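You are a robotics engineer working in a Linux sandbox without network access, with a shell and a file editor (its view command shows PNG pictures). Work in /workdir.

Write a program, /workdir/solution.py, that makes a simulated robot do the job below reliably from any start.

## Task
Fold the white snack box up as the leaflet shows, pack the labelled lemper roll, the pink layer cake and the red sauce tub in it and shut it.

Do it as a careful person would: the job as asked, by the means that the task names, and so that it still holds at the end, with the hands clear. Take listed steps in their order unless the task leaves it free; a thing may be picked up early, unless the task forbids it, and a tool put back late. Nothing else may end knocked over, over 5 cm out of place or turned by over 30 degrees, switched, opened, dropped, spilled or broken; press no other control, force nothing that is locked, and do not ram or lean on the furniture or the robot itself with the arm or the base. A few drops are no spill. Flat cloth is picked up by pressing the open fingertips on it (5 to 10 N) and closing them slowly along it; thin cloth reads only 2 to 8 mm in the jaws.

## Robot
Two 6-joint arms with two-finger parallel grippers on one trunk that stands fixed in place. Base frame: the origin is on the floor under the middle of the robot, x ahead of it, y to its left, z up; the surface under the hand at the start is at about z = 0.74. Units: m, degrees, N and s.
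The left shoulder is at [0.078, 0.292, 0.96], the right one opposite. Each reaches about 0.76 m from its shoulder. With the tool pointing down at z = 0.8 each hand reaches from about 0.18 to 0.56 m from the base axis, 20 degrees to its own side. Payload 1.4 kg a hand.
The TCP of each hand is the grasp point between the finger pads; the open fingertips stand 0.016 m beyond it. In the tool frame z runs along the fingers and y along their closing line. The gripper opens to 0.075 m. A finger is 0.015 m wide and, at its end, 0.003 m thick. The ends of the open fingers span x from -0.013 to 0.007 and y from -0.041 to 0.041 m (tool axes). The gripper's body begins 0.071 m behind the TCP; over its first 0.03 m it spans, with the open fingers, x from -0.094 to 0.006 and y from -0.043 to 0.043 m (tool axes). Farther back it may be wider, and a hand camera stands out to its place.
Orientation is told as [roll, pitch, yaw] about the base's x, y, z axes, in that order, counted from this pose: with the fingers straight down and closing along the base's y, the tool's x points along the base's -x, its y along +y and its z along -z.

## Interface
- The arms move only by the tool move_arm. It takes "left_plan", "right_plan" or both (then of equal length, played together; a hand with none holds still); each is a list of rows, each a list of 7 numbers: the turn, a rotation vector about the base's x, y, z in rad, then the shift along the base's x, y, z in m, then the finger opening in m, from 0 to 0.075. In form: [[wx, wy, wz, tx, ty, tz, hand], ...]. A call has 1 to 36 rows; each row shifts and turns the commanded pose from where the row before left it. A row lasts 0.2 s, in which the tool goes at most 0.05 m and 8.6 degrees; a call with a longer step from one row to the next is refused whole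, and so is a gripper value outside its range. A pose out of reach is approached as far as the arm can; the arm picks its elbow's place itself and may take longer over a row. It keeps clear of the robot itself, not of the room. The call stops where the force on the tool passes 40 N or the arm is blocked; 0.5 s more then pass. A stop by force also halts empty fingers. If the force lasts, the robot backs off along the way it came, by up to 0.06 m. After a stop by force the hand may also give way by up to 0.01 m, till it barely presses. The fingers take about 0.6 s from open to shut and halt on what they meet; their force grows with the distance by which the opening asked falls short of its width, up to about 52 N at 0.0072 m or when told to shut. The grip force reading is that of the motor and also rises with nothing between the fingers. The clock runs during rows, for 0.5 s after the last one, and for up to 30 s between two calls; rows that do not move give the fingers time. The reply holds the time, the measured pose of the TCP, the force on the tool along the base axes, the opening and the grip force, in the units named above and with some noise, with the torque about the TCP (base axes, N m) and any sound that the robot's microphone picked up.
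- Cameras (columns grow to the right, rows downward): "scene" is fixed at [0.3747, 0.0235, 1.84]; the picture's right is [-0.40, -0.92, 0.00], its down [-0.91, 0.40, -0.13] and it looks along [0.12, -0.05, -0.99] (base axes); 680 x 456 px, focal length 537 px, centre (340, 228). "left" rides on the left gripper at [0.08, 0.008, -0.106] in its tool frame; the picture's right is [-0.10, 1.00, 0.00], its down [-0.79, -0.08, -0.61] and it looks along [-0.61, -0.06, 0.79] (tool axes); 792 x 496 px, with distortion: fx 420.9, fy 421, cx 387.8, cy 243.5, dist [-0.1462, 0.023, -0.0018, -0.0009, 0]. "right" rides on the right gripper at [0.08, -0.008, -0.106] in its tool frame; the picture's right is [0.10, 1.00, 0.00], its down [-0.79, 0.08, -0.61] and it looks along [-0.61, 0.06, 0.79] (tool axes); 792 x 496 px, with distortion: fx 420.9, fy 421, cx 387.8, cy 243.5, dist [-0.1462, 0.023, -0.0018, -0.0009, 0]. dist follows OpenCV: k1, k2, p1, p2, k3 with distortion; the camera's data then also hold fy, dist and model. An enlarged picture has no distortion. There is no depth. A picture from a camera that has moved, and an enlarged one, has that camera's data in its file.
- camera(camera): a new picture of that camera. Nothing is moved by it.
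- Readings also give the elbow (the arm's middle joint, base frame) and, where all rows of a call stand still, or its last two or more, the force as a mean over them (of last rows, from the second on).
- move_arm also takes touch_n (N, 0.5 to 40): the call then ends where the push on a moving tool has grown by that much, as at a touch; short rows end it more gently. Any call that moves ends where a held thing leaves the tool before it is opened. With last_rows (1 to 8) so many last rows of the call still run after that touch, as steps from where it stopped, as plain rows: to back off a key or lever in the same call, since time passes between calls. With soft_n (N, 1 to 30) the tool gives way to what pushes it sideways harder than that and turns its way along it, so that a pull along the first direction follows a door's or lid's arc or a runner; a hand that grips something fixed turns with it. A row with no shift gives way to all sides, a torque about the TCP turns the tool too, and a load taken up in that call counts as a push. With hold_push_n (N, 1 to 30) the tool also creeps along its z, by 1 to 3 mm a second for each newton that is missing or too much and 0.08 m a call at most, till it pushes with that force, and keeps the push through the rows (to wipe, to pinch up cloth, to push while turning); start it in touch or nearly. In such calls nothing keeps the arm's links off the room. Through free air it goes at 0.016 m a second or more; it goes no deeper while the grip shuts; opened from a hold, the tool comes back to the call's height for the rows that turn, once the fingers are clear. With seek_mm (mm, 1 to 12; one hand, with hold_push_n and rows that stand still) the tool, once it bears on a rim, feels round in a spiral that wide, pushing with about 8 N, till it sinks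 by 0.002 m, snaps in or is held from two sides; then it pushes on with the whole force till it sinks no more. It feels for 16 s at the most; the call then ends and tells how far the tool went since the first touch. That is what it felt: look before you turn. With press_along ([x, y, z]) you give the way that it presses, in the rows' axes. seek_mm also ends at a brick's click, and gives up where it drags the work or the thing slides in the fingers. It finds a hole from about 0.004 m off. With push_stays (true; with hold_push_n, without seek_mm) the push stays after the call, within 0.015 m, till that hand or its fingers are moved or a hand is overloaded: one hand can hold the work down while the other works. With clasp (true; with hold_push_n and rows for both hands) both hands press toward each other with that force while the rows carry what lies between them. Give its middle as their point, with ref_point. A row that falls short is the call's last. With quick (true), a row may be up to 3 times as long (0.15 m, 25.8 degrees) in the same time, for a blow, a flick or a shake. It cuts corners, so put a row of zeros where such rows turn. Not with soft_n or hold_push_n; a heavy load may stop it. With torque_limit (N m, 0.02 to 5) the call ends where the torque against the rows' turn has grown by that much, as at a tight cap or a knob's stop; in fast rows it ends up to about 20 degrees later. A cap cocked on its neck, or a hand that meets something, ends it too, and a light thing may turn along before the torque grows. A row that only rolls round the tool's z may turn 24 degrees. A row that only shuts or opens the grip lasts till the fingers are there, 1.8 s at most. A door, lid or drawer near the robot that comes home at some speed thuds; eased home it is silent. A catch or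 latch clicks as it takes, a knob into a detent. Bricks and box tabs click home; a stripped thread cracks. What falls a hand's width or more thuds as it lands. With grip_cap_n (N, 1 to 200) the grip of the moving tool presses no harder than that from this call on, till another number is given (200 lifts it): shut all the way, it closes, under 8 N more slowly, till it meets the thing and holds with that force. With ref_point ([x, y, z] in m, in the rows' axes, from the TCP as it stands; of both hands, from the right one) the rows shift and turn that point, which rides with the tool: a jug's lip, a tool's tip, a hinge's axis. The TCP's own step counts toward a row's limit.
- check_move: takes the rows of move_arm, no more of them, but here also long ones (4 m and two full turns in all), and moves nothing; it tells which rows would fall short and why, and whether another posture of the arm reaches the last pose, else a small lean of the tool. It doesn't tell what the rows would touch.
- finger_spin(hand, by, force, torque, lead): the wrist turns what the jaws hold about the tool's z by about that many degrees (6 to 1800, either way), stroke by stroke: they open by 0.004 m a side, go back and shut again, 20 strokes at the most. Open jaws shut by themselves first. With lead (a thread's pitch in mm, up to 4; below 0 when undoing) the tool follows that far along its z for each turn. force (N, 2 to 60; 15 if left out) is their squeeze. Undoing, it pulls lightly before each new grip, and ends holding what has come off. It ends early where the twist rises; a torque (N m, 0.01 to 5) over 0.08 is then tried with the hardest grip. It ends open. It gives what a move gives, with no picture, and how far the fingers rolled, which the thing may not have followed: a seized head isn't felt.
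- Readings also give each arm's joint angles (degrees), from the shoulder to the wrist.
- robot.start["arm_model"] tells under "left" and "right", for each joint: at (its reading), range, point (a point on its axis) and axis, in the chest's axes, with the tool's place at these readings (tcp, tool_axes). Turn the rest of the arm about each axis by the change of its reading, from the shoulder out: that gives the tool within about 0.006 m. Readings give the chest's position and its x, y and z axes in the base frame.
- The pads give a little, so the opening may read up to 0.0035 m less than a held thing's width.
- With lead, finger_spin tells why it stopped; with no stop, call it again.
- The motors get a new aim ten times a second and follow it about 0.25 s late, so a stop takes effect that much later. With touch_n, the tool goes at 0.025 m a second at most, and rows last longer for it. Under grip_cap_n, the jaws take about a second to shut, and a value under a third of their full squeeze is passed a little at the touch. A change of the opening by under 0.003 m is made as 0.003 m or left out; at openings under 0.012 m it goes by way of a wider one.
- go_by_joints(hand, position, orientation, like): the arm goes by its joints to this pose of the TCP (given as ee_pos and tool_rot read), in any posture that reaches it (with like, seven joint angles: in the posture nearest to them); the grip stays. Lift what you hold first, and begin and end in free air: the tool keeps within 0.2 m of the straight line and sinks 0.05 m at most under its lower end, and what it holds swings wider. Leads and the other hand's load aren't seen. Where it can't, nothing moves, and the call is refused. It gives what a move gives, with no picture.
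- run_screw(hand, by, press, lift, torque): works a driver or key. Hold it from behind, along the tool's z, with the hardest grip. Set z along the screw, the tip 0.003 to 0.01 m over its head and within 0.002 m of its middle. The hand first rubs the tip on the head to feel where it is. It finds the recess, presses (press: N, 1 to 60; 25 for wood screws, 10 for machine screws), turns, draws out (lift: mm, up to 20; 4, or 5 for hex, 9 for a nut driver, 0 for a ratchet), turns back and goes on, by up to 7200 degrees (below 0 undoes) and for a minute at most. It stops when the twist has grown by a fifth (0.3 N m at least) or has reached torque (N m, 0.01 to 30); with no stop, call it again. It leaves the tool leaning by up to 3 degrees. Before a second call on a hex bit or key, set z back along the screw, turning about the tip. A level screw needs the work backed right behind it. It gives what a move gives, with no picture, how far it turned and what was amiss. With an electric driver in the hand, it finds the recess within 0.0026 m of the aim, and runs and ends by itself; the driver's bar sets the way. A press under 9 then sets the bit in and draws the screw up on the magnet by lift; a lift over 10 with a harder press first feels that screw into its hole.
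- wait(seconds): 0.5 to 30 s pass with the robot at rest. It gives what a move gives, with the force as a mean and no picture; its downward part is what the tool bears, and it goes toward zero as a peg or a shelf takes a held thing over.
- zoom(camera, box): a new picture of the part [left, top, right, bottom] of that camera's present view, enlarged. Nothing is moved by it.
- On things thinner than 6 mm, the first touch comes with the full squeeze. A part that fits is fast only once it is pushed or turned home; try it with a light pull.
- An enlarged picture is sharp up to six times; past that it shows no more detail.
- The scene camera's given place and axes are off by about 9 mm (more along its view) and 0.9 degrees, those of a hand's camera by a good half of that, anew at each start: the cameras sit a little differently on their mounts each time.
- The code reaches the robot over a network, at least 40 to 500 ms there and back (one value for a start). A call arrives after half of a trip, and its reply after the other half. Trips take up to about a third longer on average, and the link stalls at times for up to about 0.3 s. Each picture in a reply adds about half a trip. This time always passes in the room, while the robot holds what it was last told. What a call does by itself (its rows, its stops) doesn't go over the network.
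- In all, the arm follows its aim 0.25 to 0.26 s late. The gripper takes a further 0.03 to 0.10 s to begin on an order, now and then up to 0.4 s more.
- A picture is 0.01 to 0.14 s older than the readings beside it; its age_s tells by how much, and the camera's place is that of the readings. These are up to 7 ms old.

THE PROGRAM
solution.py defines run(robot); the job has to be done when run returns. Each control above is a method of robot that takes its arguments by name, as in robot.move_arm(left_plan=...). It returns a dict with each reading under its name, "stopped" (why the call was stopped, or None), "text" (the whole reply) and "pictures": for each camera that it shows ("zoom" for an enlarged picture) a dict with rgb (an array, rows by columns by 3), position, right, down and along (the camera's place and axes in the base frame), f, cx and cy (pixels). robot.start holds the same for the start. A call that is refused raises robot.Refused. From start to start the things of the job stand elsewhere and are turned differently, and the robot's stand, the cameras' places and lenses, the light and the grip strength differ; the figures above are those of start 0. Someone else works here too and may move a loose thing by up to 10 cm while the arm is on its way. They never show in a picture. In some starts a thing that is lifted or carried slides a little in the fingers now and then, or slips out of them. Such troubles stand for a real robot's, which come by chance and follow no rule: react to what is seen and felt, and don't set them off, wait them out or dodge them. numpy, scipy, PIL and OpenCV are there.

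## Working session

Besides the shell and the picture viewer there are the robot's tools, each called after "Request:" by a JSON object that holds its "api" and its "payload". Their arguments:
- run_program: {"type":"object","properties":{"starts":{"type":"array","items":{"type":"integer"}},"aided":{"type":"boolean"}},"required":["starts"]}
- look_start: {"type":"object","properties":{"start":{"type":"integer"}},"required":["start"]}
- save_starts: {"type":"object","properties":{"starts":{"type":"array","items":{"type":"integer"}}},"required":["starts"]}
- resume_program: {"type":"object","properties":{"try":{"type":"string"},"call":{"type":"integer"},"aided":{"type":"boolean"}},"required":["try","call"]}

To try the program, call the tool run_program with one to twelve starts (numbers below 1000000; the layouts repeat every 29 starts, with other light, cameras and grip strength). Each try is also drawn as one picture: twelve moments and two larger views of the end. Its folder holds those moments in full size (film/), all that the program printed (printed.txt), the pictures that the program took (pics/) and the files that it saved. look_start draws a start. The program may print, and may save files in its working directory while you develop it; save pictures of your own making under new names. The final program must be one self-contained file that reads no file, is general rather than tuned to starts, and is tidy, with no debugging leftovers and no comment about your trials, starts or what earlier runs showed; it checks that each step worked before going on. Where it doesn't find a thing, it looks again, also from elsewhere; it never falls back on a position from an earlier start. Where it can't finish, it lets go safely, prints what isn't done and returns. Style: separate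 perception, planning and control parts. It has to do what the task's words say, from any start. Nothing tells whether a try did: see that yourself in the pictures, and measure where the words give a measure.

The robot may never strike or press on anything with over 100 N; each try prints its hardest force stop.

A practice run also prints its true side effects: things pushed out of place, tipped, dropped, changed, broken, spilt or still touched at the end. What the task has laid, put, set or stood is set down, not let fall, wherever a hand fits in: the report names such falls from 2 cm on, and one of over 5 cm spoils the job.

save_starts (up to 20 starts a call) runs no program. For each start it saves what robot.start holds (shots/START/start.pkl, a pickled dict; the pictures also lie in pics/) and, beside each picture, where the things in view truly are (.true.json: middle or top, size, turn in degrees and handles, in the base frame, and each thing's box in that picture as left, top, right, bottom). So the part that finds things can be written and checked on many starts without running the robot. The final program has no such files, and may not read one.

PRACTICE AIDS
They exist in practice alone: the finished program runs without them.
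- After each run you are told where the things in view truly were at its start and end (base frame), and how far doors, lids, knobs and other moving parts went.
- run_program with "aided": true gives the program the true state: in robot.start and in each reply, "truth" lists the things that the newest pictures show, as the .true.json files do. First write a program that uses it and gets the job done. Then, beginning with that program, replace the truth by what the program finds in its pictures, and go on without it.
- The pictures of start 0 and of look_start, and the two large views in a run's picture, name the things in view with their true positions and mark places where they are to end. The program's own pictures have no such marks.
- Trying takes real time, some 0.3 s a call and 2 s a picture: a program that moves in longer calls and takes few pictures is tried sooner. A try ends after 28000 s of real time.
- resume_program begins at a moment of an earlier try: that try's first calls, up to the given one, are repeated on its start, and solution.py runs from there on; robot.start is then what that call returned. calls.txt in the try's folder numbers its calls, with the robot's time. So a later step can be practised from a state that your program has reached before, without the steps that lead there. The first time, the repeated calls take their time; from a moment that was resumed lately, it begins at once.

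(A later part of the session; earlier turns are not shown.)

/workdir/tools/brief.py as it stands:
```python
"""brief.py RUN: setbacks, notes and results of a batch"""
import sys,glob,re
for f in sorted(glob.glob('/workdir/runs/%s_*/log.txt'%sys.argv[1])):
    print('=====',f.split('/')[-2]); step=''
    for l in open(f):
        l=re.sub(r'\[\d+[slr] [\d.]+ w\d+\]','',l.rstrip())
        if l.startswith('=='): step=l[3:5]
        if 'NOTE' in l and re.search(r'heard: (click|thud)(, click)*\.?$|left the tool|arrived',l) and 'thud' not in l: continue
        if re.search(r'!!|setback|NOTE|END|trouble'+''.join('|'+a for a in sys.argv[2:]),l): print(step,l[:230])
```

Request:
{"api": "run_program", "payload": {"starts": [29,31,33,34,35,36,38,39], "aided": true}}

```text
start 29: the program ran to its end; ended at 401 s after 169 calls; force stops 0; side effects: none; picture: runs/075_start29/film.png
truly, at the start (base frame, m): white snack box middle [0.48, 0.056, 0.741], turned 171.0 degrees; labelled lemper roll middle [0.337, 0.284, 0.757], turned -145.0 degrees; white snack box inside top [0.48, 0.052, 0.743], turned 171.0 degrees; pink layer cake middle [0.568, 0.292, 0.751], turned -109.0 degrees; red sauce tub middle [0.408, -0.314, 0.753], turned 42.0 degrees; white snack box right front ear middle [0.374, 0.167, 0.741], turned to -0.0 degrees (shut 90.0, open 0.0); white snack box right back ear middle [0.345, -0.016, 0.741], turned to 0.0 degrees (shut 90.0, open 0.0); white snack box right lid wing middle [0.342, -0.112, 0.741], turned to 0.0 degrees (shut 90.0, open 0.0); white snack box right wall top middle [0.316, 0.082, 0.741], turned to 0.0 degrees (shut 90.0, open 0.0); white snack box right inner wall middle [0.281, 0.087, 0.741], turned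 to 0.0 degrees (shut 90.0, open 0.0); white snack box right outer wall middle [0.351, 0.076, 0.741], turned to -0.0 degrees (shut 90.0, open 0.0); white snack box front wall middle [0.495, 0.149, 0.741], turned to 0.0 degrees (shut 90.0, open 0.0); white snack box lid middle [0.452, -0.128, 0.741], turned to -0.0 degrees (shut 90.0, open 0.0); white snack box back wall middle [0.466, -0.037, 0.741], turned to -0.0 degrees (shut 90.0, open 0.0); white snack box tuck flap middle [0.438, -0.216, 0.741], turned to -0.0 degrees (shut 90.0, open 0.0); white snack box left front ear middle [0.616, 0.129, 0.741], turned to -0.0 degrees (shut 90.0, open 0.0)
truly, at the end (base frame, m): white snack box middle [0.437, 0.002, 0.741], turned -91.0 degrees; labelled lemper roll middle [0.337, 0.284, 0.757], turned -145.0 degrees; white snack box inside top [0.441, 0.002, 0.743], turned -91.0 degrees; pink layer cake middle [0.622, 0.325, 0.751], turned -109.0 degrees; red sauce tub middle [0.356, -0.358, 0.753], turned -57.0 degrees; white snack box left inner wall middle [0.441, 0.204, 0.742], turned to 0.0 degrees (shut 90.0, open 0.0); white snack box right inner wall middle [0.433, -0.2, 0.742], turned to -0.0 degrees (shut 90.0, open 0.0); white snack box left wall top middle [0.441, 0.169, 0.742], turned to -0.0 degrees (shut 90.0, open 0.0); white snack box right wall top middle [0.434, -0.165, 0.742], turned to -0.0 degrees (shut 90.0, open 0.0); white snack box left front ear middle [0.385, 0.098, 0.782], turned to 90.2 degrees (shut 90.0, open 0.0); white snack box right front ear middle [0.382, -0.092, 0.782], turned to 90.5 degrees (shut 90.0, open 0.0); white snack box left outer wall middle [0.44, 0.133, 0.742], turned to 0.0 degrees (shut 90.0, open 0.0); white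 snack box right outer wall middle [0.435, -0.129, 0.742], turned to 0.1 degrees (shut 90.0, open 0.0); white snack box left back ear middle [0.49, 0.098, 0.782], turned to 84.8 degrees (shut 90.0, open 0.0); white snack box right back ear middle [0.487, -0.098, 0.782], turned to 82.5 degrees (shut 90.0, open 0.0); white snack box left lid wing middle [0.558, 0.111, 0.854], turned to 1.2 degrees (shut 90.0, open 0.0)
truly, parts that move: white snack box right front ear turns from 90 (shut) to 0 (open) degrees: -0 at the start, -0 to 90.8 on the way, 90.5 at the end; white snack box right back ear turns from 90 (shut) to 0 (open) degrees: 0 at the start, 0 to 115.3 on the way, 82.5 at the end; white snack box right lid wing turns from 90 (shut) to 0 (open) degrees: 0 at the start, 0 to 0.1 on the way, 0.1 at the end; white snack box right wall top turns from 90 (shut) to 0 (open) degrees: 0 at the start, 0 to 0 on the way, -0 at the end; white snack box right inner wall turns from 90 (shut) to 0 (open) degrees: 0 at the start, 0 to 0 on the way, -0 at the end; white snack box right outer wall turns from 90 (shut) to 0 (open) degrees: -0 at the start, -0 to 2 on the way, 0.1 at the end; white snack box front wall turns from 90 (shut) to 0 (open) degrees: 0 at the start, -4 to 117 on the way, 59 at the end; white snack box lid turns from 90 (shut) to 0 (open) degrees: -0 at the start, -1.1 to 12.1 on the way, -1 at the end
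FAILED in 6 fold a front ear in at call 167: Setback('the left hand does not have the card') | setbacks 4 | lid=-1.0? flap=0.6?

start 31: the program ran to its end; ended at 803 s after 363 calls; force stops 0; side effects: none; picture: runs/075_start31/film.png
truly, at the start (base frame, m): white snack box middle [0.414, -0.182, 0.741], turned -107.0 degrees; labelled lemper roll middle [0.627, 0.177, 0.757], turned -125.0 degrees; white snack box inside top [0.417, -0.183, 0.743], turned -107.0 degrees; pink layer cake middle [0.351, 0.27, 0.751], turned 28.0 degrees; red sauce tub middle [0.54, -0.434, 0.753], turned -152.0 degrees; white snack box front wall middle [0.324, -0.155, 0.741], turned to 0.0 degrees (shut 90.0, open 0.0); white snack box right front ear middle [0.29, -0.273, 0.741], turned to -0.0 degrees (shut 90.0, open 0.0); white snack box left front ear middle [0.36, -0.038, 0.741], turned to -0.0 degrees (shut 90.0, open 0.0); white snack box right outer wall middle [0.376, -0.308, 0.741], turned to 0.0 degrees (shut 90.0, open 0.0); white snack box right wall top middle [0.366, -0.342, 0.741], turned to 0.0 degrees (shut 90.0, open 0.0); white snack box left outer wall middle [0.451, -0.057, 0.741], turned to 0.0 degrees (shut 90.0, open 0.0); white snack box right inner wall middle [0.356, -0.376, 0.741], turned to 0.0 degrees (shut 90.0, open 0.0); white snack box back wall middle [0.504, -0.209, 0.741], turned to -0.0 degrees (shut 90.0, open 0.0); white snack box left wall top middle [0.461, -0.022, 0.741], turned to 0.0 degrees (shut 90.0, open 0.0); white snack box right back ear middle [0.467, -0.326, 0.741], turned to 0.0 degrees (shut 90.0, open 0.0); white snack box left inner wall middle [0.471, 0.012, 0.741], turned to 0.0 degrees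 (shut 90.0, open 0.0)
truly, at the end (base frame, m): white snack box middle [0.434, 0.017, 0.741], turned -88.0 degrees; pink layer cake middle [0.432, 0.017, 0.754], turned 99.0 degrees; white snack box left wall top middle [0.43, 0.112, 0.807], turned to 86.9 degrees (shut 90.0, open 0.0); white snack box left front ear middle [0.396, 0.111, 0.773], turned to 89.5 degrees (shut 90.0, open 0.0); white snack box left outer wall middle [0.43, 0.116, 0.774], turned to 89.6 degrees (shut 90.0, open 0.0); white snack box left lid wing middle [0.43, 0.104, 0.783], turned to 91.1 degrees (shut 90.0, open 0.0); white snack box left inner wall middle [0.43, 0.108, 0.775], turned to 92.5 degrees (shut 90.0, open 0.0); white snack box right wall top middle [0.437, -0.078, 0.807], turned to 90.0 degrees (shut 90.0, open 0.0); white snack box right outer wall middle [0.437, -0.081, 0.774], turned to 89.6 degrees (shut 90.0, open 0.0); white snack box right inner wall middle [0.437, -0.074, 0.775], turned to 89.3 degrees (shut 90.0, open 0.0); white snack box right lid wing middle [0.436, -0.069, 0.783], turned to 91.5 degrees (shut 90.0, open 0.0); white snack box tuck flap middle [0.375, 0.015, 0.779], turned to 91.3 degrees (shut 90.0, open 0.0); white snack box front wall middle [0.372, 0.015, 0.774], turned to 89.4 degrees (shut 90.0, open 0.0); white snack box lid middle [0.434, 0.017, 0.807], turned to 88.3 degrees (shut 90.0, open 0.0)
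truly, parts that move: white snack box front wall turns from 90 (shut) to 0 (open) degrees: 0 at the start, -3.5 to 117 on the way, 89.4 at the end; white snack box right front ear turns from 90 (shut) to 0 (open) degrees: -0 at the start, -0 to 91.5 on the way, 89.5 at the end; white snack box left front ear turns from 90 (shut) to 0 (open) degrees: -0 at the start, -0.5 to 91.1 on the way, 89.5 at the end; white snack box right outer wall turns from 90 (shut) to 0 (open) degrees: 0 at the start, 0 to 90.4 on the way, 89.6 at the end; white snack box right wall top turns from 90 (shut) to 0 (open) degrees: 0 at the start, -0.1 to 90.6 on the way, 90 at the end; white snack box left outer wall turns from 90 (shut) to 0 (open) degrees: 0 at the start, -1.8 to 90.4 on the way, 89.6 at the end; white snack box right inner wall turns from 90 (shut) to 0 (open) degrees: 0 at the start, 0 to 115.6 on the way, 89.3 at the end; white snack box back wall turns from 90 (shut) to 0 (open) degrees: -0 at the start, -0 to 138.7 on the way, 90.9 at the end
FAILED in 17 shut the lid at call 361: Setback('the flap did not go between the fingers') | setbacks 4 | lid=88.3 flap=91.3

start 33: the program ran to its end; ended at 728 s after 364 calls; force stops 1, the hardest at 40 N; side effects: none; picture: runs/075_start33/film.png
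truly, at the start (base frame, m): white snack box middle [0.437, -0.146, 0.741], turned -152.0 degrees; labelled lemper roll middle [0.506, 0.13, 0.757], turned 96.0 degrees; white snack box inside top [0.439, -0.149, 0.743], turned -152.0 degrees; pink layer cake middle [0.65, 0.2, 0.751], turned -111.0 degrees; red sauce tub middle [0.35, -0.476, 0.753], turned -108.0 degrees; white snack box right wall top middle [0.29, -0.223, 0.741], turned to 0.0 degrees (shut 90.0, open 0.0); white snack box right outer wall middle [0.321, -0.207, 0.741], turned to 0.0 degrees (shut 90.0, open 0.0); white snack box right inner wall middle [0.259, -0.24, 0.741], turned to 0.0 degrees (shut 90.0, open 0.0); white snack box right back ear middle [0.372, -0.285, 0.741], turned to 0.0 degrees (shut 90.0, open 0.0); white snack box right front ear middle [0.286, -0.121, 0.741], turned to -0.0 degrees (shut 90.0, open 0.0); white snack box back wall middle [0.481, -0.229, 0.741], turned to -0.0 degrees (shut 90.0, open 0.0); white snack box right lid wing middle [0.426, -0.363, 0.741], turned to 0.0 degrees (shut 90.0, open 0.0); white snack box front wall middle [0.394, -0.063, 0.741], turned to 0.0 degrees (shut 90.0, open 0.0); white snack box lid middle [0.524, -0.311, 0.741], turned to -0.0 degrees (shut 90.0, open 0.0); white snack box left back ear middle [0.589, -0.171, 0.741], turned to 0.0 degrees (shut 90.0, open 0.0); white snack box left outer wall middle [0.553, -0.085, 0.741], turned to 0.0 degrees (shut 90.0, open 0.0)
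truly, at the end (base frame, m): white snack box middle [0.418, 0.027, 0.741], turned -88.0 degrees; pink layer cake middle [0.421, 0.027, 0.754], turned -84.0 degrees; white snack box left wall top middle [0.415, 0.122, 0.807], turned to 87.5 degrees (shut 90.0, open 0.0); white snack box left front ear middle [0.38, 0.121, 0.773], turned to 89.5 degrees (shut 90.0, open 0.0); white snack box left lid wing middle [0.411, 0.114, 0.793], turned to 89.7 degrees (shut 90.0, open 0.0); white snack box left outer wall middle [0.414, 0.126, 0.774], turned to 89.6 degrees (shut 90.0, open 0.0); white snack box left inner wall middle [0.415, 0.119, 0.775], turned to 91.8 degrees (shut 90.0, open 0.0); white snack box right wall top middle [0.422, -0.068, 0.807], turned to 89.3 degrees (shut 90.0, open 0.0); white snack box right outer wall middle [0.422, -0.071, 0.774], turned to 89.6 degrees (shut 90.0, open 0.0); white snack box right lid wing middle [0.418, -0.059, 0.793], turned to 90.8 degrees (shut 90.0, open 0.0); white snack box right inner wall middle [0.422, -0.064, 0.775], turned to 90.1 degrees (shut 90.0, open 0.0); white snack box tuck flap middle [0.36, 0.025, 0.798], turned to 98.6 degrees (shut 90.0, open 0.0); white snack box front wall middle [0.357, 0.025, 0.774], turned to 89.4 degrees (shut 90.0, open 0.0); white snack box lid middle [0.42, 0.027, 0.817], turned to 79.1 degrees (shut 90.0, open 0.0)
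truly, parts that move: white snack box right wall top turns from 90 (shut) to 0 (open) degrees: 0 at the start, 0 to 90 on the way, 89.3 at the end; white snack box right outer wall turns from 90 (shut) to 0 (open) degrees: 0 at the start, 0 to 90.4 on the way, 89.6 at the end; white snack box right inner wall turns from 90 (shut) to 0 (open) degrees: 0 at the start, 0 to 117.6 on the way, 90.1 at the end; white snack box right back ear turns from 90 (shut) to 0 (open) degrees: 0 at the start, -1.4 to 116.7 on the way, 89.6 at the end; white snack box right front ear turns from 90 (shut) to 0 (open) degrees: -0 at the start, -0 to 91.8 on the way, 89.5 at the end; white snack box back wall turns from 90 (shut) to 0 (open) degrees: -0 at the start, -0 to 138.3 on the way, 91 at the end; white snack box right lid wing turns from 90 (shut) to 0 (open) degrees: 0 at the start, 0 to 172 on the way, 90.8 at the end; white snack box front wall turns from 90 (shut) to 0 (open) degrees: 0 at the start, -2.2 to 117.1 on the way, 89.4 at the end
FAILED in 17 shut the lid at call 362: Setback('the flap did not go between the fingers') | setbacks 3 | lid=79.1 flap=98.6

start 34: the program ran to its end; ended at 307 s after 162 calls; force stops 0; side effects: none; picture: runs/075_start34/film.png
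truly, at the start (base frame, m): white snack box middle [0.445, -0.192, 0.741], turned -10.0 degrees; labelled lemper roll middle [0.243, 0.081, 0.757], turned -167.0 degrees; white snack box inside top [0.446, -0.188, 0.743], turned -10.0 degrees; pink layer cake middle [0.246, 0.201, 0.751], turned -155.0 degrees; red sauce tub middle [0.401, -0.572, 0.753], turned 132.0 degrees; white snack box left front ear middle [0.308, -0.262, 0.741], turned to -0.0 degrees (shut 90.0, open 0.0); white snack box left lid wing middle [0.369, 0.012, 0.741], turned to 0.0 degrees (shut 90.0, open 0.0); white snack box left back ear middle [0.341, -0.079, 0.741], turned to 0.0 degrees (shut 90.0, open 0.0); white snack box left outer wall middle [0.316, -0.169, 0.741], turned to 0.0 degrees (shut 90.0, open 0.0); white snack box front wall middle [0.429, -0.284, 0.741], turned to 0.0 degrees (shut 90.0, open 0.0); white snack box left wall top middle [0.281, -0.163, 0.741], turned to 0.0 degrees (shut 90.0, open 0.0); white snack box left inner wall middle [0.246, -0.156, 0.741], turned to 0.0 degrees (shut 90.0, open 0.0); white snack box lid middle [0.478, -0.008, 0.741], turned to -0.0 degrees (shut 90.0, open 0.0); white snack box back wall middle [0.462, -0.099, 0.741], turned to -0.0 degrees (shut 90.0, open 0.0); white snack box tuck flap middle [0.494, 0.079, 0.741], turned to -0.0 degrees (shut 90.0, open 0.0); white snack box right front ear middle [0.549, -0.305, 0.741], turned to -0.0 degrees (shut 90.0, open 0.0)
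truly, at the end (base frame, m): white snack box middle [0.428, 0.002, 0.741], turned -89.0 degrees; labelled lemper roll middle [0.362, 0.361, 0.757], turned -48.0 degrees; white snack box inside top [0.432, 0.002, 0.743], turned -89.0 degrees; pink layer cake middle [0.24, 0.212, 0.751], turned -143.0 degrees; red sauce tub middle [0.401, -0.572, 0.753], turned 132.0 degrees; white snack box left inner wall middle [0.423, 0.204, 0.742], turned to 0.0 degrees (shut 90.0, open 0.0); white snack box right inner wall middle [0.434, -0.2, 0.742], turned to 0.0 degrees (shut 90.0, open 0.0); white snack box left front ear middle [0.346, 0.122, 0.767], turned to 0.0 degrees (shut 90.0, open 0.0); white snack box left wall top middle [0.424, 0.169, 0.742], turned to -0.0 degrees (shut 90.0, open 0.0); white snack box right wall top middle [0.433, -0.165, 0.742], turned to -0.0 degrees (shut 90.0, open 0.0); white snack box right front ear middle [0.374, -0.094, 0.783], turned to 91.0 degrees (shut 90.0, open 0.0); white snack box left outer wall middle [0.425, 0.133, 0.742], turned to 0.0 degrees (shut 90.0, open 0.0); white snack box right outer wall middle [0.432, -0.129, 0.742], turned to 0.0 degrees (shut 90.0, open 0.0); white snack box left back ear middle [0.501, 0.126, 0.769], turned to -1.2 degrees (shut 90.0, open 0.0); white snack box left lid wing middle [0.541, 0.116, 0.855], turned to 0.1 degrees (shut 90.0, open 0.0); white snack box right back ear middle [0.481, -0.092, 0.781], turned to 89.9 degrees (shut 90.0, open 0.0)
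truly, parts that move: white snack box left front ear turns from 90 (shut) to 0 (open) degrees: -0 at the start, -0 to -0 on the way, 0 at the end; white snack box left lid wing turns from 90 (shut) to 0 (open) degrees: 0 at the start, 0 to 0.1 on the way, 0.1 at the end; white snack box left back ear turns from 90 (shut) to 0 (open) degrees: 0 at the start, -1.2 to 0 on the way, -1.2 at the end; white snack box left outer wall turns from 90 (shut) to 0 (open) degrees: 0 at the start, -1.8 to 2.5 on the way, 0 at the end; white snack box front wall turns from 90 (shut) to 0 (open) degrees: 0 at the start, -3.3 to 117.6 on the way, 55.1 at the end; white snack box left wall top turns from 90 (shut) to 0 (open) degrees: 0 at the start, 0 to 0 on the way, -0 at the end; white snack box left inner wall turns from 90 (shut) to 0 (open) degrees: 0 at the start, 0 to 0 on the way, 0 at the end; white snack box lid turns from 90 (shut) to 0 (open) degrees: -0 at the start, -0.6 to 10.8 on the way, -0.6 at the end
FAILED in 4 fold a front ear in at call 160: Setback('the left hand does not have the card') | setbacks 3 | lid=-0.6? flap=1.0?

start 35: the program ran to its end; ended at 384 s after 174 calls; force stops 0; side effects: none; picture: runs/075_start35/film.png
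truly, at the start (base frame, m): white snack box middle [0.442, -0.213, 0.741], turned 22.0 degrees; labelled lemper roll middle [0.406, 0.289, 0.757], turned -80.0 degrees; white snack box inside top [0.44, -0.209, 0.743], turned 22.0 degrees; pink layer cake middle [0.533, 0.129, 0.751], turned -86.0 degrees; red sauce tub middle [0.543, -0.484, 0.753], turned 79.0 degrees; white snack box left outer wall middle [0.32, -0.262, 0.741], turned to -0.0 degrees (shut 90.0, open 0.0); white snack box left wall top middle [0.287, -0.276, 0.741], turned to -0.0 degrees (shut 90.0, open 0.0); white snack box left back ear middle [0.293, -0.173, 0.741], turned to 0.0 degrees (shut 90.0, open 0.0); white snack box left inner wall middle [0.255, -0.289, 0.741], turned to -0.0 degrees (shut 90.0, open 0.0); white snack box left front ear middle [0.363, -0.345, 0.741], turned to -0.0 degrees (shut 90.0, open 0.0); white snack box back wall middle [0.406, -0.125, 0.741], turned to -0.0 degrees (shut 90.0, open 0.0); white snack box left lid wing middle [0.268, -0.081, 0.741], turned to 0.0 degrees (shut 90.0, open 0.0); white snack box front wall middle [0.477, -0.3, 0.741], turned to 0.0 degrees (shut 90.0, open 0.0); white snack box lid middle [0.372, -0.04, 0.741], turned to -0.0 degrees (shut 90.0, open 0.0); white snack box right back ear middle [0.52, -0.081, 0.741], turned to 0.0 degrees (shut 90.0, open 0.0); white snack box right outer wall middle [0.563, -0.163, 0.741], turned to 0.0 degrees (shut 90.0, open 0.0)
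truly, at the end (base frame, m): white snack box middle [0.453, -0.016, 0.741], turned -92.0 degrees; labelled lemper roll middle [0.386, 0.343, 0.757], turned -51.0 degrees; white snack box inside top [0.457, -0.016, 0.743], turned -92.0 degrees; pink layer cake middle [0.596, 0.307, 0.751], turned -88.0 degrees; red sauce tub middle [0.543, -0.484, 0.753], turned 79.0 degrees; white snack box left inner wall middle [0.459, 0.186, 0.742], turned to -0.1 degrees (shut 90.0, open 0.0); white snack box right inner wall middle [0.447, -0.218, 0.742], turned to -0.0 degrees (shut 90.0, open 0.0); white snack box left wall top middle [0.458, 0.151, 0.742], turned to -0.0 degrees (shut 90.0, open 0.0); white snack box right wall top middle [0.448, -0.183, 0.742], turned to -0.0 degrees (shut 90.0, open 0.0); white snack box left front ear middle [0.405, 0.08, 0.782], turned to 91.1 degrees (shut 90.0, open 0.0); white snack box right front ear middle [0.4, -0.111, 0.782], turned to 88.1 degrees (shut 90.0, open 0.0); white snack box left outer wall middle [0.457, 0.115, 0.742], turned to 0.2 degrees (shut 90.0, open 0.0); white snack box right outer wall middle [0.449, -0.147, 0.742], turned to 0.0 degrees (shut 90.0, open 0.0); white snack box left back ear middle [0.507, 0.079, 0.782], turned to 86.2 degrees (shut 90.0, open 0.0); white snack box right back ear middle [0.501, -0.114, 0.782], turned to 86.3 degrees (shut 90.0, open 0.0); white snack box left lid wing middle [0.574, 0.091, 0.854], turned to 0.1 degrees (shut 90.0, open 0.0)
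truly, parts that move: white snack box left outer wall turns from 90 (shut) to 0 (open) degrees: -0 at the start, -0 to 1.6 on the way, 0.2 at the end; white snack box left wall top turns from 90 (shut) to 0 (open) degrees: -0 at the start, -0 to -0 on the way, -0 at the end; white snack box left back ear turns from 90 (shut) to 0 (open) degrees: 0 at the start, -1.1 to 117.1 on the way, 86.2 at the end; white snack box left inner wall turns from 90 (shut) to 0 (open) degrees: -0 at the start, -0.1 to -0 on the way, -0.1 at the end; white snack box left front ear turns from 90 (shut) to 0 (open) degrees: -0 at the start, -0 to 91.3 on the way, 91.1 at the end; white snack box back wall turns from 90 (shut) to 0 (open) degrees: -0 at the start, -0 to 138.9 on the way, 63.4 at the end; white snack box left lid wing turns from 90 (shut) to 0 (open) degrees: 0 at the start, 0 to 0.1 on the way, 0.1 at the end; white snack box front wall turns from 90 (shut) to 0 (open) degrees: 0 at the start, -4.6 to 117.4 on the way, 64.1 at the end
FAILED in 6 fold a front ear in at call 172: Setback('the right hand does not have the card') | setbacks 3 | lid=-0.0? flap=1.1?

start 36: the program ran to its end; ended at 856 s after 368 calls; force stops 0; side effects: none; picture: runs/075_start36/film.png
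truly, at the start (base frame, m): white snack box middle [0.406, -0.023, 0.741], turned -108.0 degrees; labelled lemper roll middle [0.441, 0.279, 0.757], turned 91.0 degrees; white snack box inside top [0.41, -0.024, 0.743], turned -108.0 degrees; pink layer cake middle [0.597, 0.166, 0.751], turned 163.0 degrees; red sauce tub middle [0.382, -0.372, 0.753], turned 173.0 degrees; white snack box left front ear middle [0.355, 0.122, 0.741], turned to -0.0 degrees (shut 90.0, open 0.0); white snack box front wall middle [0.317, 0.005, 0.741], turned to 0.0 degrees (shut 90.0, open 0.0); white snack box left outer wall middle [0.446, 0.102, 0.741], turned to 0.0 degrees (shut 90.0, open 0.0); white snack box left wall top middle [0.457, 0.136, 0.741], turned to 0.0 degrees (shut 90.0, open 0.0); white snack box right front ear middle [0.281, -0.112, 0.741], turned to -0.0 degrees (shut 90.0, open 0.0); white snack box left inner wall middle [0.467, 0.17, 0.741], turned to 0.0 degrees (shut 90.0, open 0.0); white snack box right outer wall middle [0.367, -0.148, 0.741], turned to 0.0 degrees (shut 90.0, open 0.0); white snack box right wall top middle [0.356, -0.182, 0.741], turned to 0.0 degrees (shut 90.0, open 0.0); white snack box right inner wall middle [0.345, -0.216, 0.741], turned to 0.0 degrees (shut 90.0, open 0.0); white snack box left back ear middle [0.532, 0.066, 0.741], turned to 0.0 degrees (shut 90.0, open 0.0); white snack box back wall middle [0.496, -0.051, 0.741], turned to -0.0 degrees (shut 90.0, open 0.0)
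truly, at the end (base frame, m): white snack box middle [0.442, 0.014, 0.741], turned -89.0 degrees; white snack box left wall top middle [0.441, 0.11, 0.807], turned to 87.2 degrees (shut 90.0, open 0.0); white snack box left front ear middle [0.406, 0.109, 0.773], turned to 89.5 degrees (shut 90.0, open 0.0); white snack box left outer wall middle [0.441, 0.113, 0.774], turned to 89.6 degrees (shut 90.0, open 0.0); white snack box left inner wall middle [0.441, 0.106, 0.775], turned to 92.1 degrees (shut 90.0, open 0.0); white snack box left lid wing middle [0.441, 0.101, 0.782], turned to 91.8 degrees (shut 90.0, open 0.0); white snack box right wall top middle [0.443, -0.081, 0.806], turned to 90.9 degrees (shut 90.0, open 0.0); white snack box right outer wall middle [0.443, -0.084, 0.774], turned to 89.6 degrees (shut 90.0, open 0.0); white snack box right inner wall middle [0.443, -0.077, 0.774], turned to 88.5 degrees (shut 90.0, open 0.0); white snack box right lid wing middle [0.443, -0.072, 0.782], turned to 90.8 degrees (shut 90.0, open 0.0); white snack box tuck flap middle [0.383, 0.014, 0.777], turned to 90.6 degrees (shut 90.0, open 0.0); white snack box front wall middle [0.38, 0.014, 0.774], turned to 89.3 degrees (shut 90.0, open 0.0); white snack box lid middle [0.442, 0.014, 0.806], turned to 89.0 degrees (shut 90.0, open 0.0)
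truly, parts that move: white snack box left front ear turns from 90 (shut) to 0 (open) degrees: -0 at the start, -0 to 91.6 on the way, 89.5 at the end; white snack box front wall turns from 90 (shut) to 0 (open) degrees: 0 at the start, -4.9 to 117.3 on the way, 89.3 at the end; white snack box left outer wall turns from 90 (shut) to 0 (open) degrees: 0 at the start, -1.8 to 90 on the way, 89.6 at the end; white snack box left wall top turns from 90 (shut) to 0 (open) degrees: 0 at the start, 0 to 90.4 on the way, 87.2 at the end; white snack box right front ear turns from 90 (shut) to 0 (open) degrees: -0 at the start, -0 to 91.6 on the way, 89.5 at the end; white snack box left inner wall turns from 90 (shut) to 0 (open) degrees: 0 at the start, 0 to 110 on the way, 92.1 at the end; white snack box right outer wall turns from 90 (shut) to 0 (open) degrees: 0 at the start, 0 to 90.4 on the way, 89.6 at the end; white snack box right wall top turns from 90 (shut) to 0 (open) degrees: 0 at the start, 0 to 91.8 on the way, 90.9 at the end
/workdir/dev/core.py:894: RuntimeWarning: Mean of empty slice.
  if own[inside].mean() > (0.06 if snack.colour == 'green' else 0.22) and score > best[1]:
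  ret = ret.dtype.type(ret / rcount)
FAILED in 17 shut the lid at call 366: Setback('the flap did not go between the fingers') | setbacks 5 | lid=89.0 flap=90.6

start 38: the program ran to its end; ended at 367 s after 185 calls; force stops 0; side effects: none; picture: runs/075_start38/film.png
truly, at the start (base frame, m): white snack box middle [0.399, -0.205, 0.741], turned -91.0 degrees; labelled lemper roll middle [0.585, 0.109, 0.757], turned 100.0 degrees; white snack box inside top [0.403, -0.205, 0.743], turned -91.0 degrees; pink layer cake middle [0.334, 0.12, 0.751], turned -63.0 degrees; red sauce tub middle [0.531, -0.428, 0.753], turned -48.0 degrees; white snack box left front ear middle [0.308, -0.081, 0.741], turned to -0.0 degrees (shut 90.0, open 0.0); white snack box left inner wall middle [0.402, -0.003, 0.741], turned to 0.0 degrees (shut 90.0, open 0.0); white snack box left wall top middle [0.402, -0.038, 0.741], turned to 0.0 degrees (shut 90.0, open 0.0); white snack box left outer wall middle [0.401, -0.074, 0.741], turned to 0.0 degrees (shut 90.0, open 0.0); white snack box front wall middle [0.305, -0.204, 0.741], turned to 0.0 degrees (shut 90.0, open 0.0); white snack box right front ear middle [0.304, -0.326, 0.741], turned to -0.0 degrees (shut 90.0, open 0.0); white snack box right outer wall middle [0.397, -0.336, 0.741], turned to 0.0 degrees (shut 90.0, open 0.0); white snack box right wall top middle [0.396, -0.372, 0.741], turned to 0.0 degrees (shut 90.0, open 0.0); white snack box right inner wall middle [0.396, -0.407, 0.741], turned to 0.0 degrees (shut 90.0, open 0.0); white snack box left back ear middle [0.494, -0.084, 0.741], turned to 0.0 degrees (shut 90.0, open 0.0); white snack box back wall middle [0.493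, -0.207, 0.741], turned to -0.0 degrees (shut 90.0, open 0.0)
truly, at the end (base frame, m): white snack box middle [0.442, -0.005, 0.741], turned -92.0 degrees; labelled lemper roll middle [0.59, 0.326, 0.757], turned 93.0 degrees; white snack box inside top [0.446, -0.006, 0.743], turned -92.0 degrees; pink layer cake middle [0.358, 0.278, 0.751], turned -124.0 degrees; red sauce tub middle [0.531, -0.428, 0.753], turned -48.0 degrees; white snack box left inner wall middle [0.447, 0.197, 0.742], turned to 0.0 degrees (shut 90.0, open 0.0); white snack box right inner wall middle [0.436, -0.208, 0.742], turned to 0.0 degrees (shut 90.0, open 0.0); white snack box left wall top middle [0.446, 0.161, 0.742], turned to -0.0 degrees (shut 90.0, open 0.0); white snack box right wall top middle [0.437, -0.172, 0.742], turned to -0.0 degrees (shut 90.0, open 0.0); white snack box left front ear middle [0.394, 0.09, 0.782], turned to 91.3 degrees (shut 90.0, open 0.0); white snack box right front ear middle [0.388, -0.098, 0.782], turned to 91.3 degrees (shut 90.0, open 0.0); white snack box left outer wall middle [0.445, 0.125, 0.742], turned to 0.0 degrees (shut 90.0, open 0.0); white snack box right outer wall middle [0.438, -0.136, 0.742], turned to 0.2 degrees (shut 90.0, open 0.0); white snack box left back ear middle [0.496, 0.09, 0.782], turned to 86.7 degrees (shut 90.0, open 0.0); white snack box right back ear middle [0.49, -0.105, 0.782], turned to 82.8 degrees (shut 90.0, open 0.0); white snack box left lid wing middle [0.563, 0.102, 0.854], turned to 1.3 degrees (shut 90.0, open 0.0)
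truly, parts that move: white snack box left front ear turns from 90 (shut) to 0 (open) degrees: -0 at the start, -0.4 to 91.7 on the way, 91.3 at the end; white snack box left inner wall turns from 90 (shut) to 0 (open) degrees: 0 at the start, 0 to 0 on the way, 0 at the end; white snack box left wall top turns from 90 (shut) to 0 (open) degrees: 0 at the start, 0 to 0 on the way, -0 at the end; white snack box left outer wall turns from 90 (shut) to 0 (open) degrees: 0 at the start, -1.8 to 2 on the way, 0 at the end; white snack box front wall turns from 90 (shut) to 0 (open) degrees: 0 at the start, -3.6 to 116.9 on the way, 63.3 at the end; white snack box right front ear turns from 90 (shut) to 0 (open) degrees: -0 at the start, -0 to 91.6 on the way, 91.3 at the end; white snack box right outer wall turns from 90 (shut) to 0 (open) degrees: 0 at the start, -0.2 to 2.2 on the way, 0.2 at the end; white snack box right wall top turns from 90 (shut) to 0 (open) degrees: 0 at the start, -0.1 to 0 on the way, -0 at the end
FAILED in 7 set the back wall upright at call 183: Setback('the left hand does not have the card') | setbacks 3 | lid=-0.1? flap=0.8?

start 39: the program ran to its end; ended at 397 s after 185 calls; force stops 0; side effects: none; picture: runs/075_start39/film.png
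truly, at the start (base frame, m): white snack box middle [0.456, 0.024, 0.741], turned 123.0 degrees; labelled lemper roll middle [0.246, 0.284, 0.757], turned 25.0 degrees; white snack box inside top [0.453, 0.021, 0.743], turned 123.0 degrees; pink layer cake middle [0.537, 0.333, 0.751], turned 115.0 degrees; red sauce tub middle [0.28, -0.287, 0.753], turned 53.0 degrees; white snack box lid middle [0.299, -0.077, 0.741], turned to -0.0 degrees (shut 90.0, open 0.0); white snack box right lid wing middle [0.239, 0.016, 0.741], turned to 0.0 degrees (shut 90.0, open 0.0); white snack box tuck flap middle [0.225, -0.125, 0.741], turned to -0.0 degrees (shut 90.0, open 0.0); white snack box back wall middle [0.377, -0.027, 0.741], turned to -0.0 degrees (shut 90.0, open 0.0); white snack box right back ear middle [0.312, 0.077, 0.741], turned to 0.0 degrees (shut 90.0, open 0.0); white snack box left lid wing middle [0.359, -0.171, 0.741], turned to 0.0 degrees (shut 90.0, open 0.0); white snack box right inner wall middle [0.347, 0.194, 0.741], turned to 0.0 degrees (shut 90.0, open 0.0); white snack box right wall top middle [0.366, 0.164, 0.741], turned to 0.0 degrees (shut 90.0, open 0.0); white snack box right outer wall middle [0.386, 0.134, 0.741], turned to 0.0 degrees (shut 90.0, open 0.0); white snack box left back ear middle [0.444, -0.13, 0.741], turned to 0.0 degrees (shut 90.0, open 0.0); white snack box right front ear middle [0.468, 0.177, 0.741], turned to -0.0 degrees (shut 90.0, open 0.0)
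truly, at the end (base frame, m): white snack box middle [0.431, 0.014, 0.741], turned -86.0 degrees; labelled lemper roll middle [0.349, 0.292, 0.757], turned 118.0 degrees; white snack box inside top [0.435, 0.015, 0.743], turned -86.0 degrees; pink layer cake middle [0.551, 0.346, 0.751], turned 95.0 degrees; red sauce tub middle [0.363, -0.341, 0.753], turned -51.0 degrees; white snack box left inner wall middle [0.419, 0.216, 0.742], turned to 0.0 degrees (shut 90.0, open 0.0); white snack box right inner wall middle [0.444, -0.187, 0.742], turned to -0.0 degrees (shut 90.0, open 0.0); white snack box left wall top middle [0.421, 0.181, 0.742], turned to -0.0 degrees (shut 90.0, open 0.0); white snack box right wall top middle [0.442, -0.152, 0.742], turned to -0.1 degrees (shut 90.0, open 0.0); white snack box left front ear middle [0.372, 0.111, 0.782], turned to 78.8 degrees (shut 90.0, open 0.0); white snack box right front ear middle [0.385, -0.083, 0.782], turned to 91.0 degrees (shut 90.0, open 0.0); white snack box left outer wall middle [0.423, 0.145, 0.742], turned to 0.0 degrees (shut 90.0, open 0.0); white snack box right outer wall middle [0.439, -0.116, 0.742], turned to 0.1 degrees (shut 90.0, open 0.0); white snack box left back ear middle [0.475, 0.115, 0.781], turned to 85.0 degrees (shut 90.0, open 0.0); white snack box right back ear middle [0.487, -0.08, 0.781], turned to 85.2 degrees (shut 90.0, open 0.0); white snack box left lid wing middle [0.539, 0.132, 0.855], turned to 1.3 degrees (shut 90.0, open 0.0)
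truly, parts that move: white snack box lid turns from 90 (shut) to 0 (open) degrees: -0 at the start, -0 to 13.3 on the way, -0 at the end; white snack box right lid wing turns from 90 (shut) to 0 (open) degrees: 0 at the start, 0 to 0.1 on the way, 0.1 at the end; white snack box tuck flap turns from 90 (shut) to 0 (open) degrees: -0 at the start, -0 to 1 on the way, 1 at the end; white snack box back wall turns from 90 (shut) to 0 (open) degrees: -0 at the start, -0 to 139.2 on the way, 64.7 at the end; white snack box right back ear turns from 90 (shut) to 0 (open) degrees: 0 at the start, -0.4 to 117.9 on the way, 85.2 at the end; white snack box left lid wing turns from 90 (shut) to 0 (open) degrees: 0 at the start, 0 to 1.3 on the way, 1.3 at the end; white snack box right inner wall turns from 90 (shut) to 0 (open) degrees: 0 at the start, -0.1 to 0 on the way, -0 at the end; white snack box right wall top turns from 90 (shut) to 0 (open) degrees: 0 at the start, -0.1 to 0 on the way, -0.1 at the end
FAILED in 6 fold a front ear in at call 183: Setback('the left hand does not have the card') | setbacks 3 | lid=-0.0? flap=1.0?
```

```bash
cd /workdir && python3 tools/brief.py 075 measured | cut -c1-200
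```

```text
===== 075_start29
1  !! pick:1954 < move:1992 < move_aside:2017 < park:2010
1  #30 setback: the layer cake is not where it was l(-41,-248,49)F(0,-0,-0)o68 box d(6,5,-1) |
3  #128 measured be- 85.1 true be-=85.0 l(-92,7,79)F(-2,-2,2)o0 r(63,-60,12)F(1,-1,-7)o2 box d(3,-6,-1) |
4  #133 measured fe- 91.4 true fe-=90.8 l(-105,-48,97)F(0,-0,0)o0 r(63,-60,12)F(1,-1,-7)o2 box d(3,-7,-0) |
5  #142 measured be+ 94.1 true be+=82.6 l(-54,-62,36)F(1,-0,-9)o2 r(95,8,79)F(1,-1,1)o0 box d(2,-5,-0) |
6  #147 measured fe+ -0.5 true fe+=90.6 l(-53,-61,36)F(1,0,-9)o2 r(104,-45,97)F(0,-0,1)o0 box d(3,-7,-0) |
6  !! check_bend:1899 < fold_ear:2201 < <lambda>:2327
6  #147 setback: a panel has sprung back to -1 degrees l(-53,-61,36)F(1,0,-9)o2 r(104,-45,97)F(0,-0,1)o0 box d(3,-7,-0) |
6  !! check_card:1841 < shut_on_card:1837 < take:1833 < take_box:2147 < hold_box:2168 < fold_ear:2189 < <lambda>:2327
6  #157 setback: the left hand does not have the card l(-54,-59,36)F(1,0,-1)o0 box d(3,-4,-1) | front=61.2
6  !! check_card:1841 < shut_on_card:1837 < take:1833 < take_box:2147 < hold_box:2168 < fold_ear:2189 < <lambda>:2327
6  #165 setback: the left hand does not have the card l(-54,-59,36)F(0,0,-1)o0 box d(2,-4,-1) | front=59.0
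6  !! check_card:1841 < shut_on_card:1837 < take:1833 < take_box:2147 < hold_box:2168 < fold_ear:2189 < <lambda>:2327 Setback('the left hand does not have the card')
6  END FAILED in 6 fold a front ear in at call 167: Setback('the left hand does not have the card') | front=59.0? back=63.3? lid=-1.0? fe+=90.5 be+=82.5 fe-=90.2 be-=84.8 w-=1.2
===== 075_start31
2  !! tip_base:2102 < raise_walls:2115
2  #115 setback: the base did not come up l(-16,-117,100)F(-0,0,-0)o50 r(31,90,4)F(-0,-0,-21)o75 box d(-9,2,-0) |
3  #156 measured be- 89.4 true be-=89.1 l(-89,6,78)F(-2,-3,3)o0 r(63,-62,13)F(0,-0,-8)o2 box d(-0,11,1) |
4  #161 measured fe- 91.3 true fe-=90.8 l(-104,-46,96)F(-0,-0,1)o0 r(62,-62,13)F(0,-0,-8)o2 box d(1,11,0) |
5  #170 measured be+ 84.0 true be+=84.0 l(-52,-61,35)F(0,-0,-8)o2 r(91,5,78)F(2,-2,3)o0 box d(-0,12,1) |
6  #175 measured fe+ 91.8 true fe+=91.2 l(-51,-61,35)F(0,-0,-8)o2 r(103,-46,96)F(0,-0,1)o0 box d(0,12,-0) |
14 #280 measured flap 70.4 true flap=62.1 l(-91,-13,53)F(-1,-1,-9)o9 r(89,-22,218)F(3,-5,2)o30 box d(-1,13,-0) | flap=62.1
15 #287 measured w+ 92.0 true w+=91.7 l(-90,-13,53)F(-1,-0,-10)o9 r(140,27,145)F(1,0,1)o63 box d(-1,13,1) | w+=91.7
16 #297 measured w- 90.2 true w-=91.4 l(-138,22,142)F(-2,0,1)o63 r(90,-17,53)F(1,-1,-9)o9 box d(-0,8,-1) | w-=91.4
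17 #313 measured lid 41.9 true lid=91.1? box d(-1,10,2) |
17 !! check_bend:1899 < shut_lid:2317 < <lambda>:2334
17 #313 setback: a panel has sprung back to 42 degrees box d(-1,10,2) |
17 !! set_fork:2290 < shut_lid:2294 < <lambda>:2334
17 #333 setback: the flap did not go between the fingers l(-27,-70,141)F(-0,0,1)o68 r(90,4,75)F(-0,1,-13)o7 box d(-1,10,1) |
17 !! set_fork:2290 < shut_lid:2294 < <lambda>:2334
17 #357 setback: the flap did not go between the fingers l(-25,-61,154)F(-1,-0,1)o68 r(79,12,75)F(0,1,-13)o7 box d(-13,13,1) |
17 !! set_fork:2290 < shut_lid:2294 < <lambda>:2334 Setback('the flap did not go between the fingers')
17 END FAILED in 17 shut the lid at call 361: Setback('the flap did not go between the fingers') | front=89.4 back=90.9? lid=88.3 flap=91.3 fe+=89.5? be+=89.6? o+=89.6 r+=90.0 i+=89.3 w+=91.5 fe-=89.5
===== 075_start33
3  #146 measured be- 91.6 true be-=87.6 l(-91,7,80)F(-1,-1,2)o1 r(64,-60,14)F(0,-0,-8)o2 box d(-10,-7,2) |
4  #151 measured fe- None true fe-=91.3 l(-103,-47,96)F(-1,-1,1)o1 r(63,-60,14)F(0,-0,-8)o2 box d(-10,-7,1) |
5  #160 measured be+ 84.8 true be+=84.7 l(-50,-60,38)F(0,0,-9)o2 r(91,5,80)F(2,-2,2)o0 box d(-10,-5,1) |
6  #165 measured fe+ 92.8 true fe+=91.5 l(-50,-60,38)F(0,0,-9)o2 r(104,-49,95)F(1,-0,2)o0 box d(-10,-7,1) |
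9    NOTE 197 stopped in row 1 (left hand): the force on the tool passed its limit at 40 N (the readings are from after the stop); the commanded pose is now the measured one
14 #278 measured flap 62.9 true flap=62.7 l(-95,-7,57)F(0,-1,-9)o9 r(88,-28,216)F(2,-3,1)o30 box d(-11,-5,2) | back=89.9 lid=-1.2 flap=62.7
15 #285 measured w+ 90.9 true w+=91.1 l(-95,-7,57)F(0,-1,-10)o9 r(139,23,142)F(1,-0,1)o64 box d(-10,-6,1) | w+=91.1
16 #295 measured w- 91.9 true w-=90.0 l(-139,23,145)F(-1,0,1)o63 r(93,-10,52)F(0,-1,-9)o9 box d(-10,-6,1) | back=89.2 w-=90.0
17 #314 measured lid 47.0 true lid=91.0? box d(-9,-7,2) |
17 !! check_bend:1899 < shut_lid:2317 < <lambda>:2334
17 #314 setback: a panel has sprung back to 47 degrees box d(-9,-7,2) |
17 !! set_fork:2290 < shut_lid:2294 < <lambda>:2334
17 #334 setback: the flap did not go between the fingers l(-24,-69,135)F(0,-0,-0)o68 r(91,4,75)F(-1,-0,-13)o8 box d(-11,-7,1) |
17 !! set_fork:2290 < shut_lid:2294 < <lambda>:2334
17 #358 setback: the flap did not go between the fingers l(-27,-71,135)F(1,0,-0)o68 r(91,5,76)F(-0,-1,-13)o7 box d(-12,-8,1) | o+=89.6
17 !! set_fork:2290 < shut_lid:2294 < <lambda>:2334 Setback('the flap did not go between the fingers')
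17 END FAILED in 17 shut the lid at call 362: Setback('the flap did not go between the fingers') | front=89.4 back=91.0? lid=79.1 flap=98.6 fe+=89.5? be+=89.6? o+=89.6 r+=89.3 i+=90.1 w+=90.8 fe-=89.5
===== 075_start34
3  #135 measured be+ 94.1 true be+=90.0 l(-64,-60,13)F(-0,-0,-8)o2 r(89,5,78)F(2,-3,3)o0 box d(-2,-1,0) |
4  #140 measured fe+ 0.28 true fe+=91.1 l(-63,-61,14)F(-0,-0,-8)o2 r(102,-46,95)F(2,-1,2)o0 box d(-1,-1,1) |
4  !! check_bend:1899 < fold_ear:2201 < <lambda>:2327
4  #140 setback: a panel has sprung back to 0 degrees l(-63,-61,14)F(-0,-0,-8)o2 r(102,-46,95)F(2,-1,2)o0 box d(-1,-1,1) |
4  !! check_card:1841 < shut_on_card:1837 < take:1833 < take_box:2147 < hold_box:2168 < fold_ear:2189 < <lambda>:2327
4  #150 setback: the left hand does not have the card l(-63,-60,14)F(0,-0,-1)o0 box d(-2,2,0) | front=55.1 back=64.2
4  !! check_card:1841 < shut_on_card:1837 < take:1833 < take_box:2147 < hold_box:2168 < fold_ear:2189 < <lambda>:2327
4  #158 setback: the left hand does not have the card l(-65,-61,14)F(0,0,-1)o0 box d(-1,3,-0) | lid=-0.6
4  !! check_card:1841 < shut_on_card:1837 < take:1833 < take_box:2147 < hold_box:2168 < fold_ear:2189 < <lambda>:2327 Setback('the left hand does not have the card')
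4  END FAILED in 4 fold a front ear in at call 160: Setback('the left hand does not have the card') | front=55.1? back=64.8? flap=1.0? fe+=91.0 be+=89.9 w+=1.3 be-=-1.2
===== 075_start35
3  #133 measured be+ 86.4 true be+=86.5 l(-64,-61,11)F(-0,-0,-7)o2 r(91,5,79)F(1,-1,1)o0 box d(14,14,-2) |
4  #138 measured fe+ 91.3 true fe+=90.9 l(-63,-61,11)F(-0,-0,-7)o2 r(103,-47,95)F(1,-0,1)o0 box d(15,13,-2) |
5  #147 measured be- 85.3 true be-=86.3 l(-89,4,77)F(-3,-3,4)o0 r(52,-61,35)F(-0,-0,-9)o2 box d(14,15,-2) |
6  #152 measured fe- 0.29 true fe-=91.2 l(-103,-48,95)F(-1,-0,1)o0 r(53,-61,36)F(-0,-0,-9)o2 box d(14,14,-2) |
6  !! check_bend:1899 < fold_ear:2201 < <lambda>:2327
6  #152 setback: a panel has sprung back to 0 degrees l(-103,-48,95)F(-1,-0,1)o0 r(53,-61,36)F(-0,-0,-9)o2 box d(14,14,-2) |
6  !! check_card:1841 < shut_on_card:1837 < take:1833 < take_box:2147 < hold_box:2168 < fold_ear:2189 < <lambda>:2327
6  #162 setback: the right hand does not have the card r(54,-57,37)F(-1,0,-2)o0 box d(16,17,-1) | front=65.1
6  !! check_card:1841 < shut_on_card:1837 < take:1833 < take_box:2147 < hold_box:2168 < fold_ear:2189 < <lambda>:2327
6  #170 setback: the right hand does not have the card r(53,-56,35)F(-0,-0,0)o0 box d(16,17,-1) | front=64.1
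6  !! check_card:1841 < shut_on_card:1837 < take:1833 < take_box:2147 < hold_box:2168 < fold_ear:2189 < <lambda>:2327 Setback('the right hand does not have the card')
6  END FAILED in 6 fold a front ear in at call 172: Setback('the right hand does not have the card') | front=64.1? back=63.4? flap=1.1? fe+=88.1 be+=86.3 w+=1.3? fe-=91.1 be-=86.2
===== 075_start36
1  #45 trouble cake at [596 245] err(-10,-82,-54) z0 tilt0 open [15.1, 74.9]
1  !! play:1641 < follow:1605 < carry:1972 < move:1997 < move_aside:2017 < park:2010
1  #45 setback: stopped in row 13 (left hand): the held thing left the tool; the commanded pose is now the measured one box d(-5,8,-0) |
1  Trying again, for stopped in row 13 (left hand): the held thing left the tool; the commanded pose is now the measured one.
1  !! pick:1954 < move:1992 < move_aside:2017 < park:2010
1  #53 setback: the layer cake is not where it was box d(-5,8,-0) |
3  #161 measured be- 90.7 true be-=86.0 l(-90,6,78)F(-2,-2,3)o0 r(64,-61,14)F(0,-0,-8)o2 box d(-2,10,-0) |
4  #166 measured fe- None true fe-=91.3 l(-104,-46,95)F(-1,-1,2)o0 r(64,-61,14)F(-0,-0,-8)o2 box d(-2,9,0) |
5  #175 measured be+ 83.3 true be+=83.4 l(-52,-61,35)F(0,0,-9)o2 r(92,4,80)F(-0,-0,0)o0 box d(-2,12,0) |
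6  #180 measured fe+ 91.7 true fe+=91.4 l(-52,-62,35)F(0,0,-9)o2 r(104,-48,98)F(-0,0,-0)o0 box d(-2,10,0) |
14 #285 measured flap 60.7 true flap=59.8 l(-90,-11,51)F(-1,-2,-8)o9 r(89,-28,217)F(-1,1,-0)o30 box d(-2,11,-0) | back=89.6 flap=59.8
15 #292 measured w+ 91.0 true w+=91.1 l(-90,-10,51)F(-1,-2,-8)o9 r(141,21,144)F(-0,1,0)o64 box d(-2,11,-0) | w+=91.1
16 #302 measured w- 95.6 true w-=92.2 l(-140,24,141)F(-1,-0,1)o64 r(93,-14,54)F(-0,4,-14)o9 box d(-2,10,-0) | w-=92.2
17 #318 measured lid 48.1 true lid=91.0? box d(-1,11,-0) |
17 !! check_bend:1899 < shut_lid:2317 < <lambda>:2334
17 #318 setback: a panel has sprung back to 48 degrees box d(-1,11,-0) |
17 !! set_fork:2290 < shut_lid:2294 < <lambda>:2334
17 #338 setback: the flap did not go between the fingers l(-27,-70,137)F(0,0,0)o68 r(92,2,74)F(-1,3,-16)o7 box d(-2,11,0) |
17 !! set_fork:2290 < shut_lid:2294 < <lambda>:2334
17 #362 setback: the flap did not go between the fingers l(-27,-70,141)F(-0,-0,1)o68 r(93,2,74)F(-1,3,-15)o7 box d(-2,10,0) |
17 !! set_fork:2290 < shut_lid:2294 < <lambda>:2334 Setback('the flap did not go between the fingers')
17 END FAILED in 17 shut the lid at call 366: Setback('the flap did not go between the fingers') | front=89.3 back=91.0? lid=89.0 flap=90.6 fe+=89.5? be+=89.6? o+=89.6 r+=90.9 i+=88.5 w+=90.8 fe-=89.5
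===== 075_start38
3  #143 measured be- 86.8 true be-=86.8 l(-89,7,79)F(-2,-2,3)o0 r(62,-60,15)F(-0,-0,-8)o2 box d(5,-6,-1) |
4  #148 measured fe- 77.2 true fe-=91.4 l(-103,-46,97)F(-1,-0,1)o0 r(62,-60,15)F(-0,-0,-9)o2 box d(5,-6,-1) |
5  #157 measured be+ 83.0 true be+=82.8 l(-52,-60,37)F(1,0,-10)o2 r(90,5,80)F(1,-1,1)o1 box d(5,-4,-1) |
6  #162 measured fe+ 92.0 true fe+=91.4 l(-51,-60,38)F(1,0,-10)o2 r(104,-50,97)F(-0,0,0)o1 box d(5,-5,-1) |
7  !! plan_travel:1040 < travel:1808 < right_back_wall:2206 < <lambda>:2329
7  #163 setback: a pose is out of reach of the right hand l(-51,-60,38)F(1,0,-10)o2 r(104,-50,97)F(-0,0,0)o1 box d(5,-5,-1) |
7  !! check_card:1841 < shut_on_card:1837 < take:1833 < take_box:2147 < hold_box:2168 < right_back_wall:2204 < <lambda>:2329
7  #173 setback: the left hand does not have the card l(-52,-55,35)F(-0,-0,0)o0 box d(5,-3,-2) | front=63.6
7  !! check_card:1841 < shut_on_card:1837 < take:1833 < take_box:2147 < hold_box:2168 < right_back_wall:2204 < <lambda>:2329
7  #181 setback: the left hand does not have the card l(-53,-57,37)F(1,0,-2)o0 box d(4,-3,-2) |
7  !! check_card:1841 < shut_on_card:1837 < take:1833 < take_box:2147 < hold_box:2168 < right_back_wall:2204 < <lambda>:2329 Setback('the left hand does not have the card')
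7  END FAILED in 7 set the back wall upright at call 183: Setback('the left hand does not have the card') | front=63.3? back=63.0? flap=0.8? fe+=91.3 be+=82.8 fe-=91.3 be-=86.7 w-=1.3
===== 075_start39
3  #144 measured be- 85.2 true be-=85.1 l(-91,6,79)F(-2,-2,2)o0 r(65,-59,11)F(0,-0,-7)o2 box d(-11,-8,2) |
4  #149 measured fe- 91.4 true fe-=91.3 l(-103,-44,95)F(-1,-0,1)o0 r(65,-60,11)F(0,-0,-7)o2 box d(-12,-8,2) |
5  #158 measured be+ 82.9 true be+=85.4 l(-53,-60,36)F(1,0,-9)o2 r(90,5,80)F(1,-1,1)o0 box d(-12,-8,2) |
6  #163 measured fe+ 0.53 true fe+=91.1 l(-53,-60,36)F(1,0,-9)o2 r(103,-46,95)F(1,-0,1)o0 box d(-12,-8,2) |
6  !! check_bend:1899 < fold_ear:2201 < <lambda>:2327
6  #163 setback: a panel has sprung back to 1 degrees l(-53,-60,36)F(1,0,-9)o2 r(103,-46,95)F(1,-0,1)o0 box d(-12,-8,2) |
6  !! check_card:1841 < shut_on_card:1837 < take:1833 < take_box:2147 < hold_box:2168 < fold_ear:2189 < <lambda>:2327
6  #173 setback: the left hand does not have the card l(-54,-58,34)F(0,-0,-0)o0 box d(-12,-5,2) | front=62.6
6  !! check_card:1841 < shut_on_card:1837 < take:1833 < take_box:2147 < hold_box:2168 < fold_ear:2189 < <lambda>:2327
6  #181 setback: the left hand does not have the card l(-54,-57,34)F(0,0,-0)o0 box d(-13,-5,1) | front=61.0
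6  !! check_card:1841 < shut_on_card:1837 < take:1833 < take_box:2147 < hold_box:2168 < fold_ear:2189 < <lambda>:2327 Setback('the left hand does not have the card')
6  END FAILED in 6 fold a front ear in at call 183: Setback('the left hand does not have the card') | front=61.0? back=64.7? flap=1.0? fe+=91.0 be+=85.2 fe-=78.8 be-=85.0 w-=1.3
```

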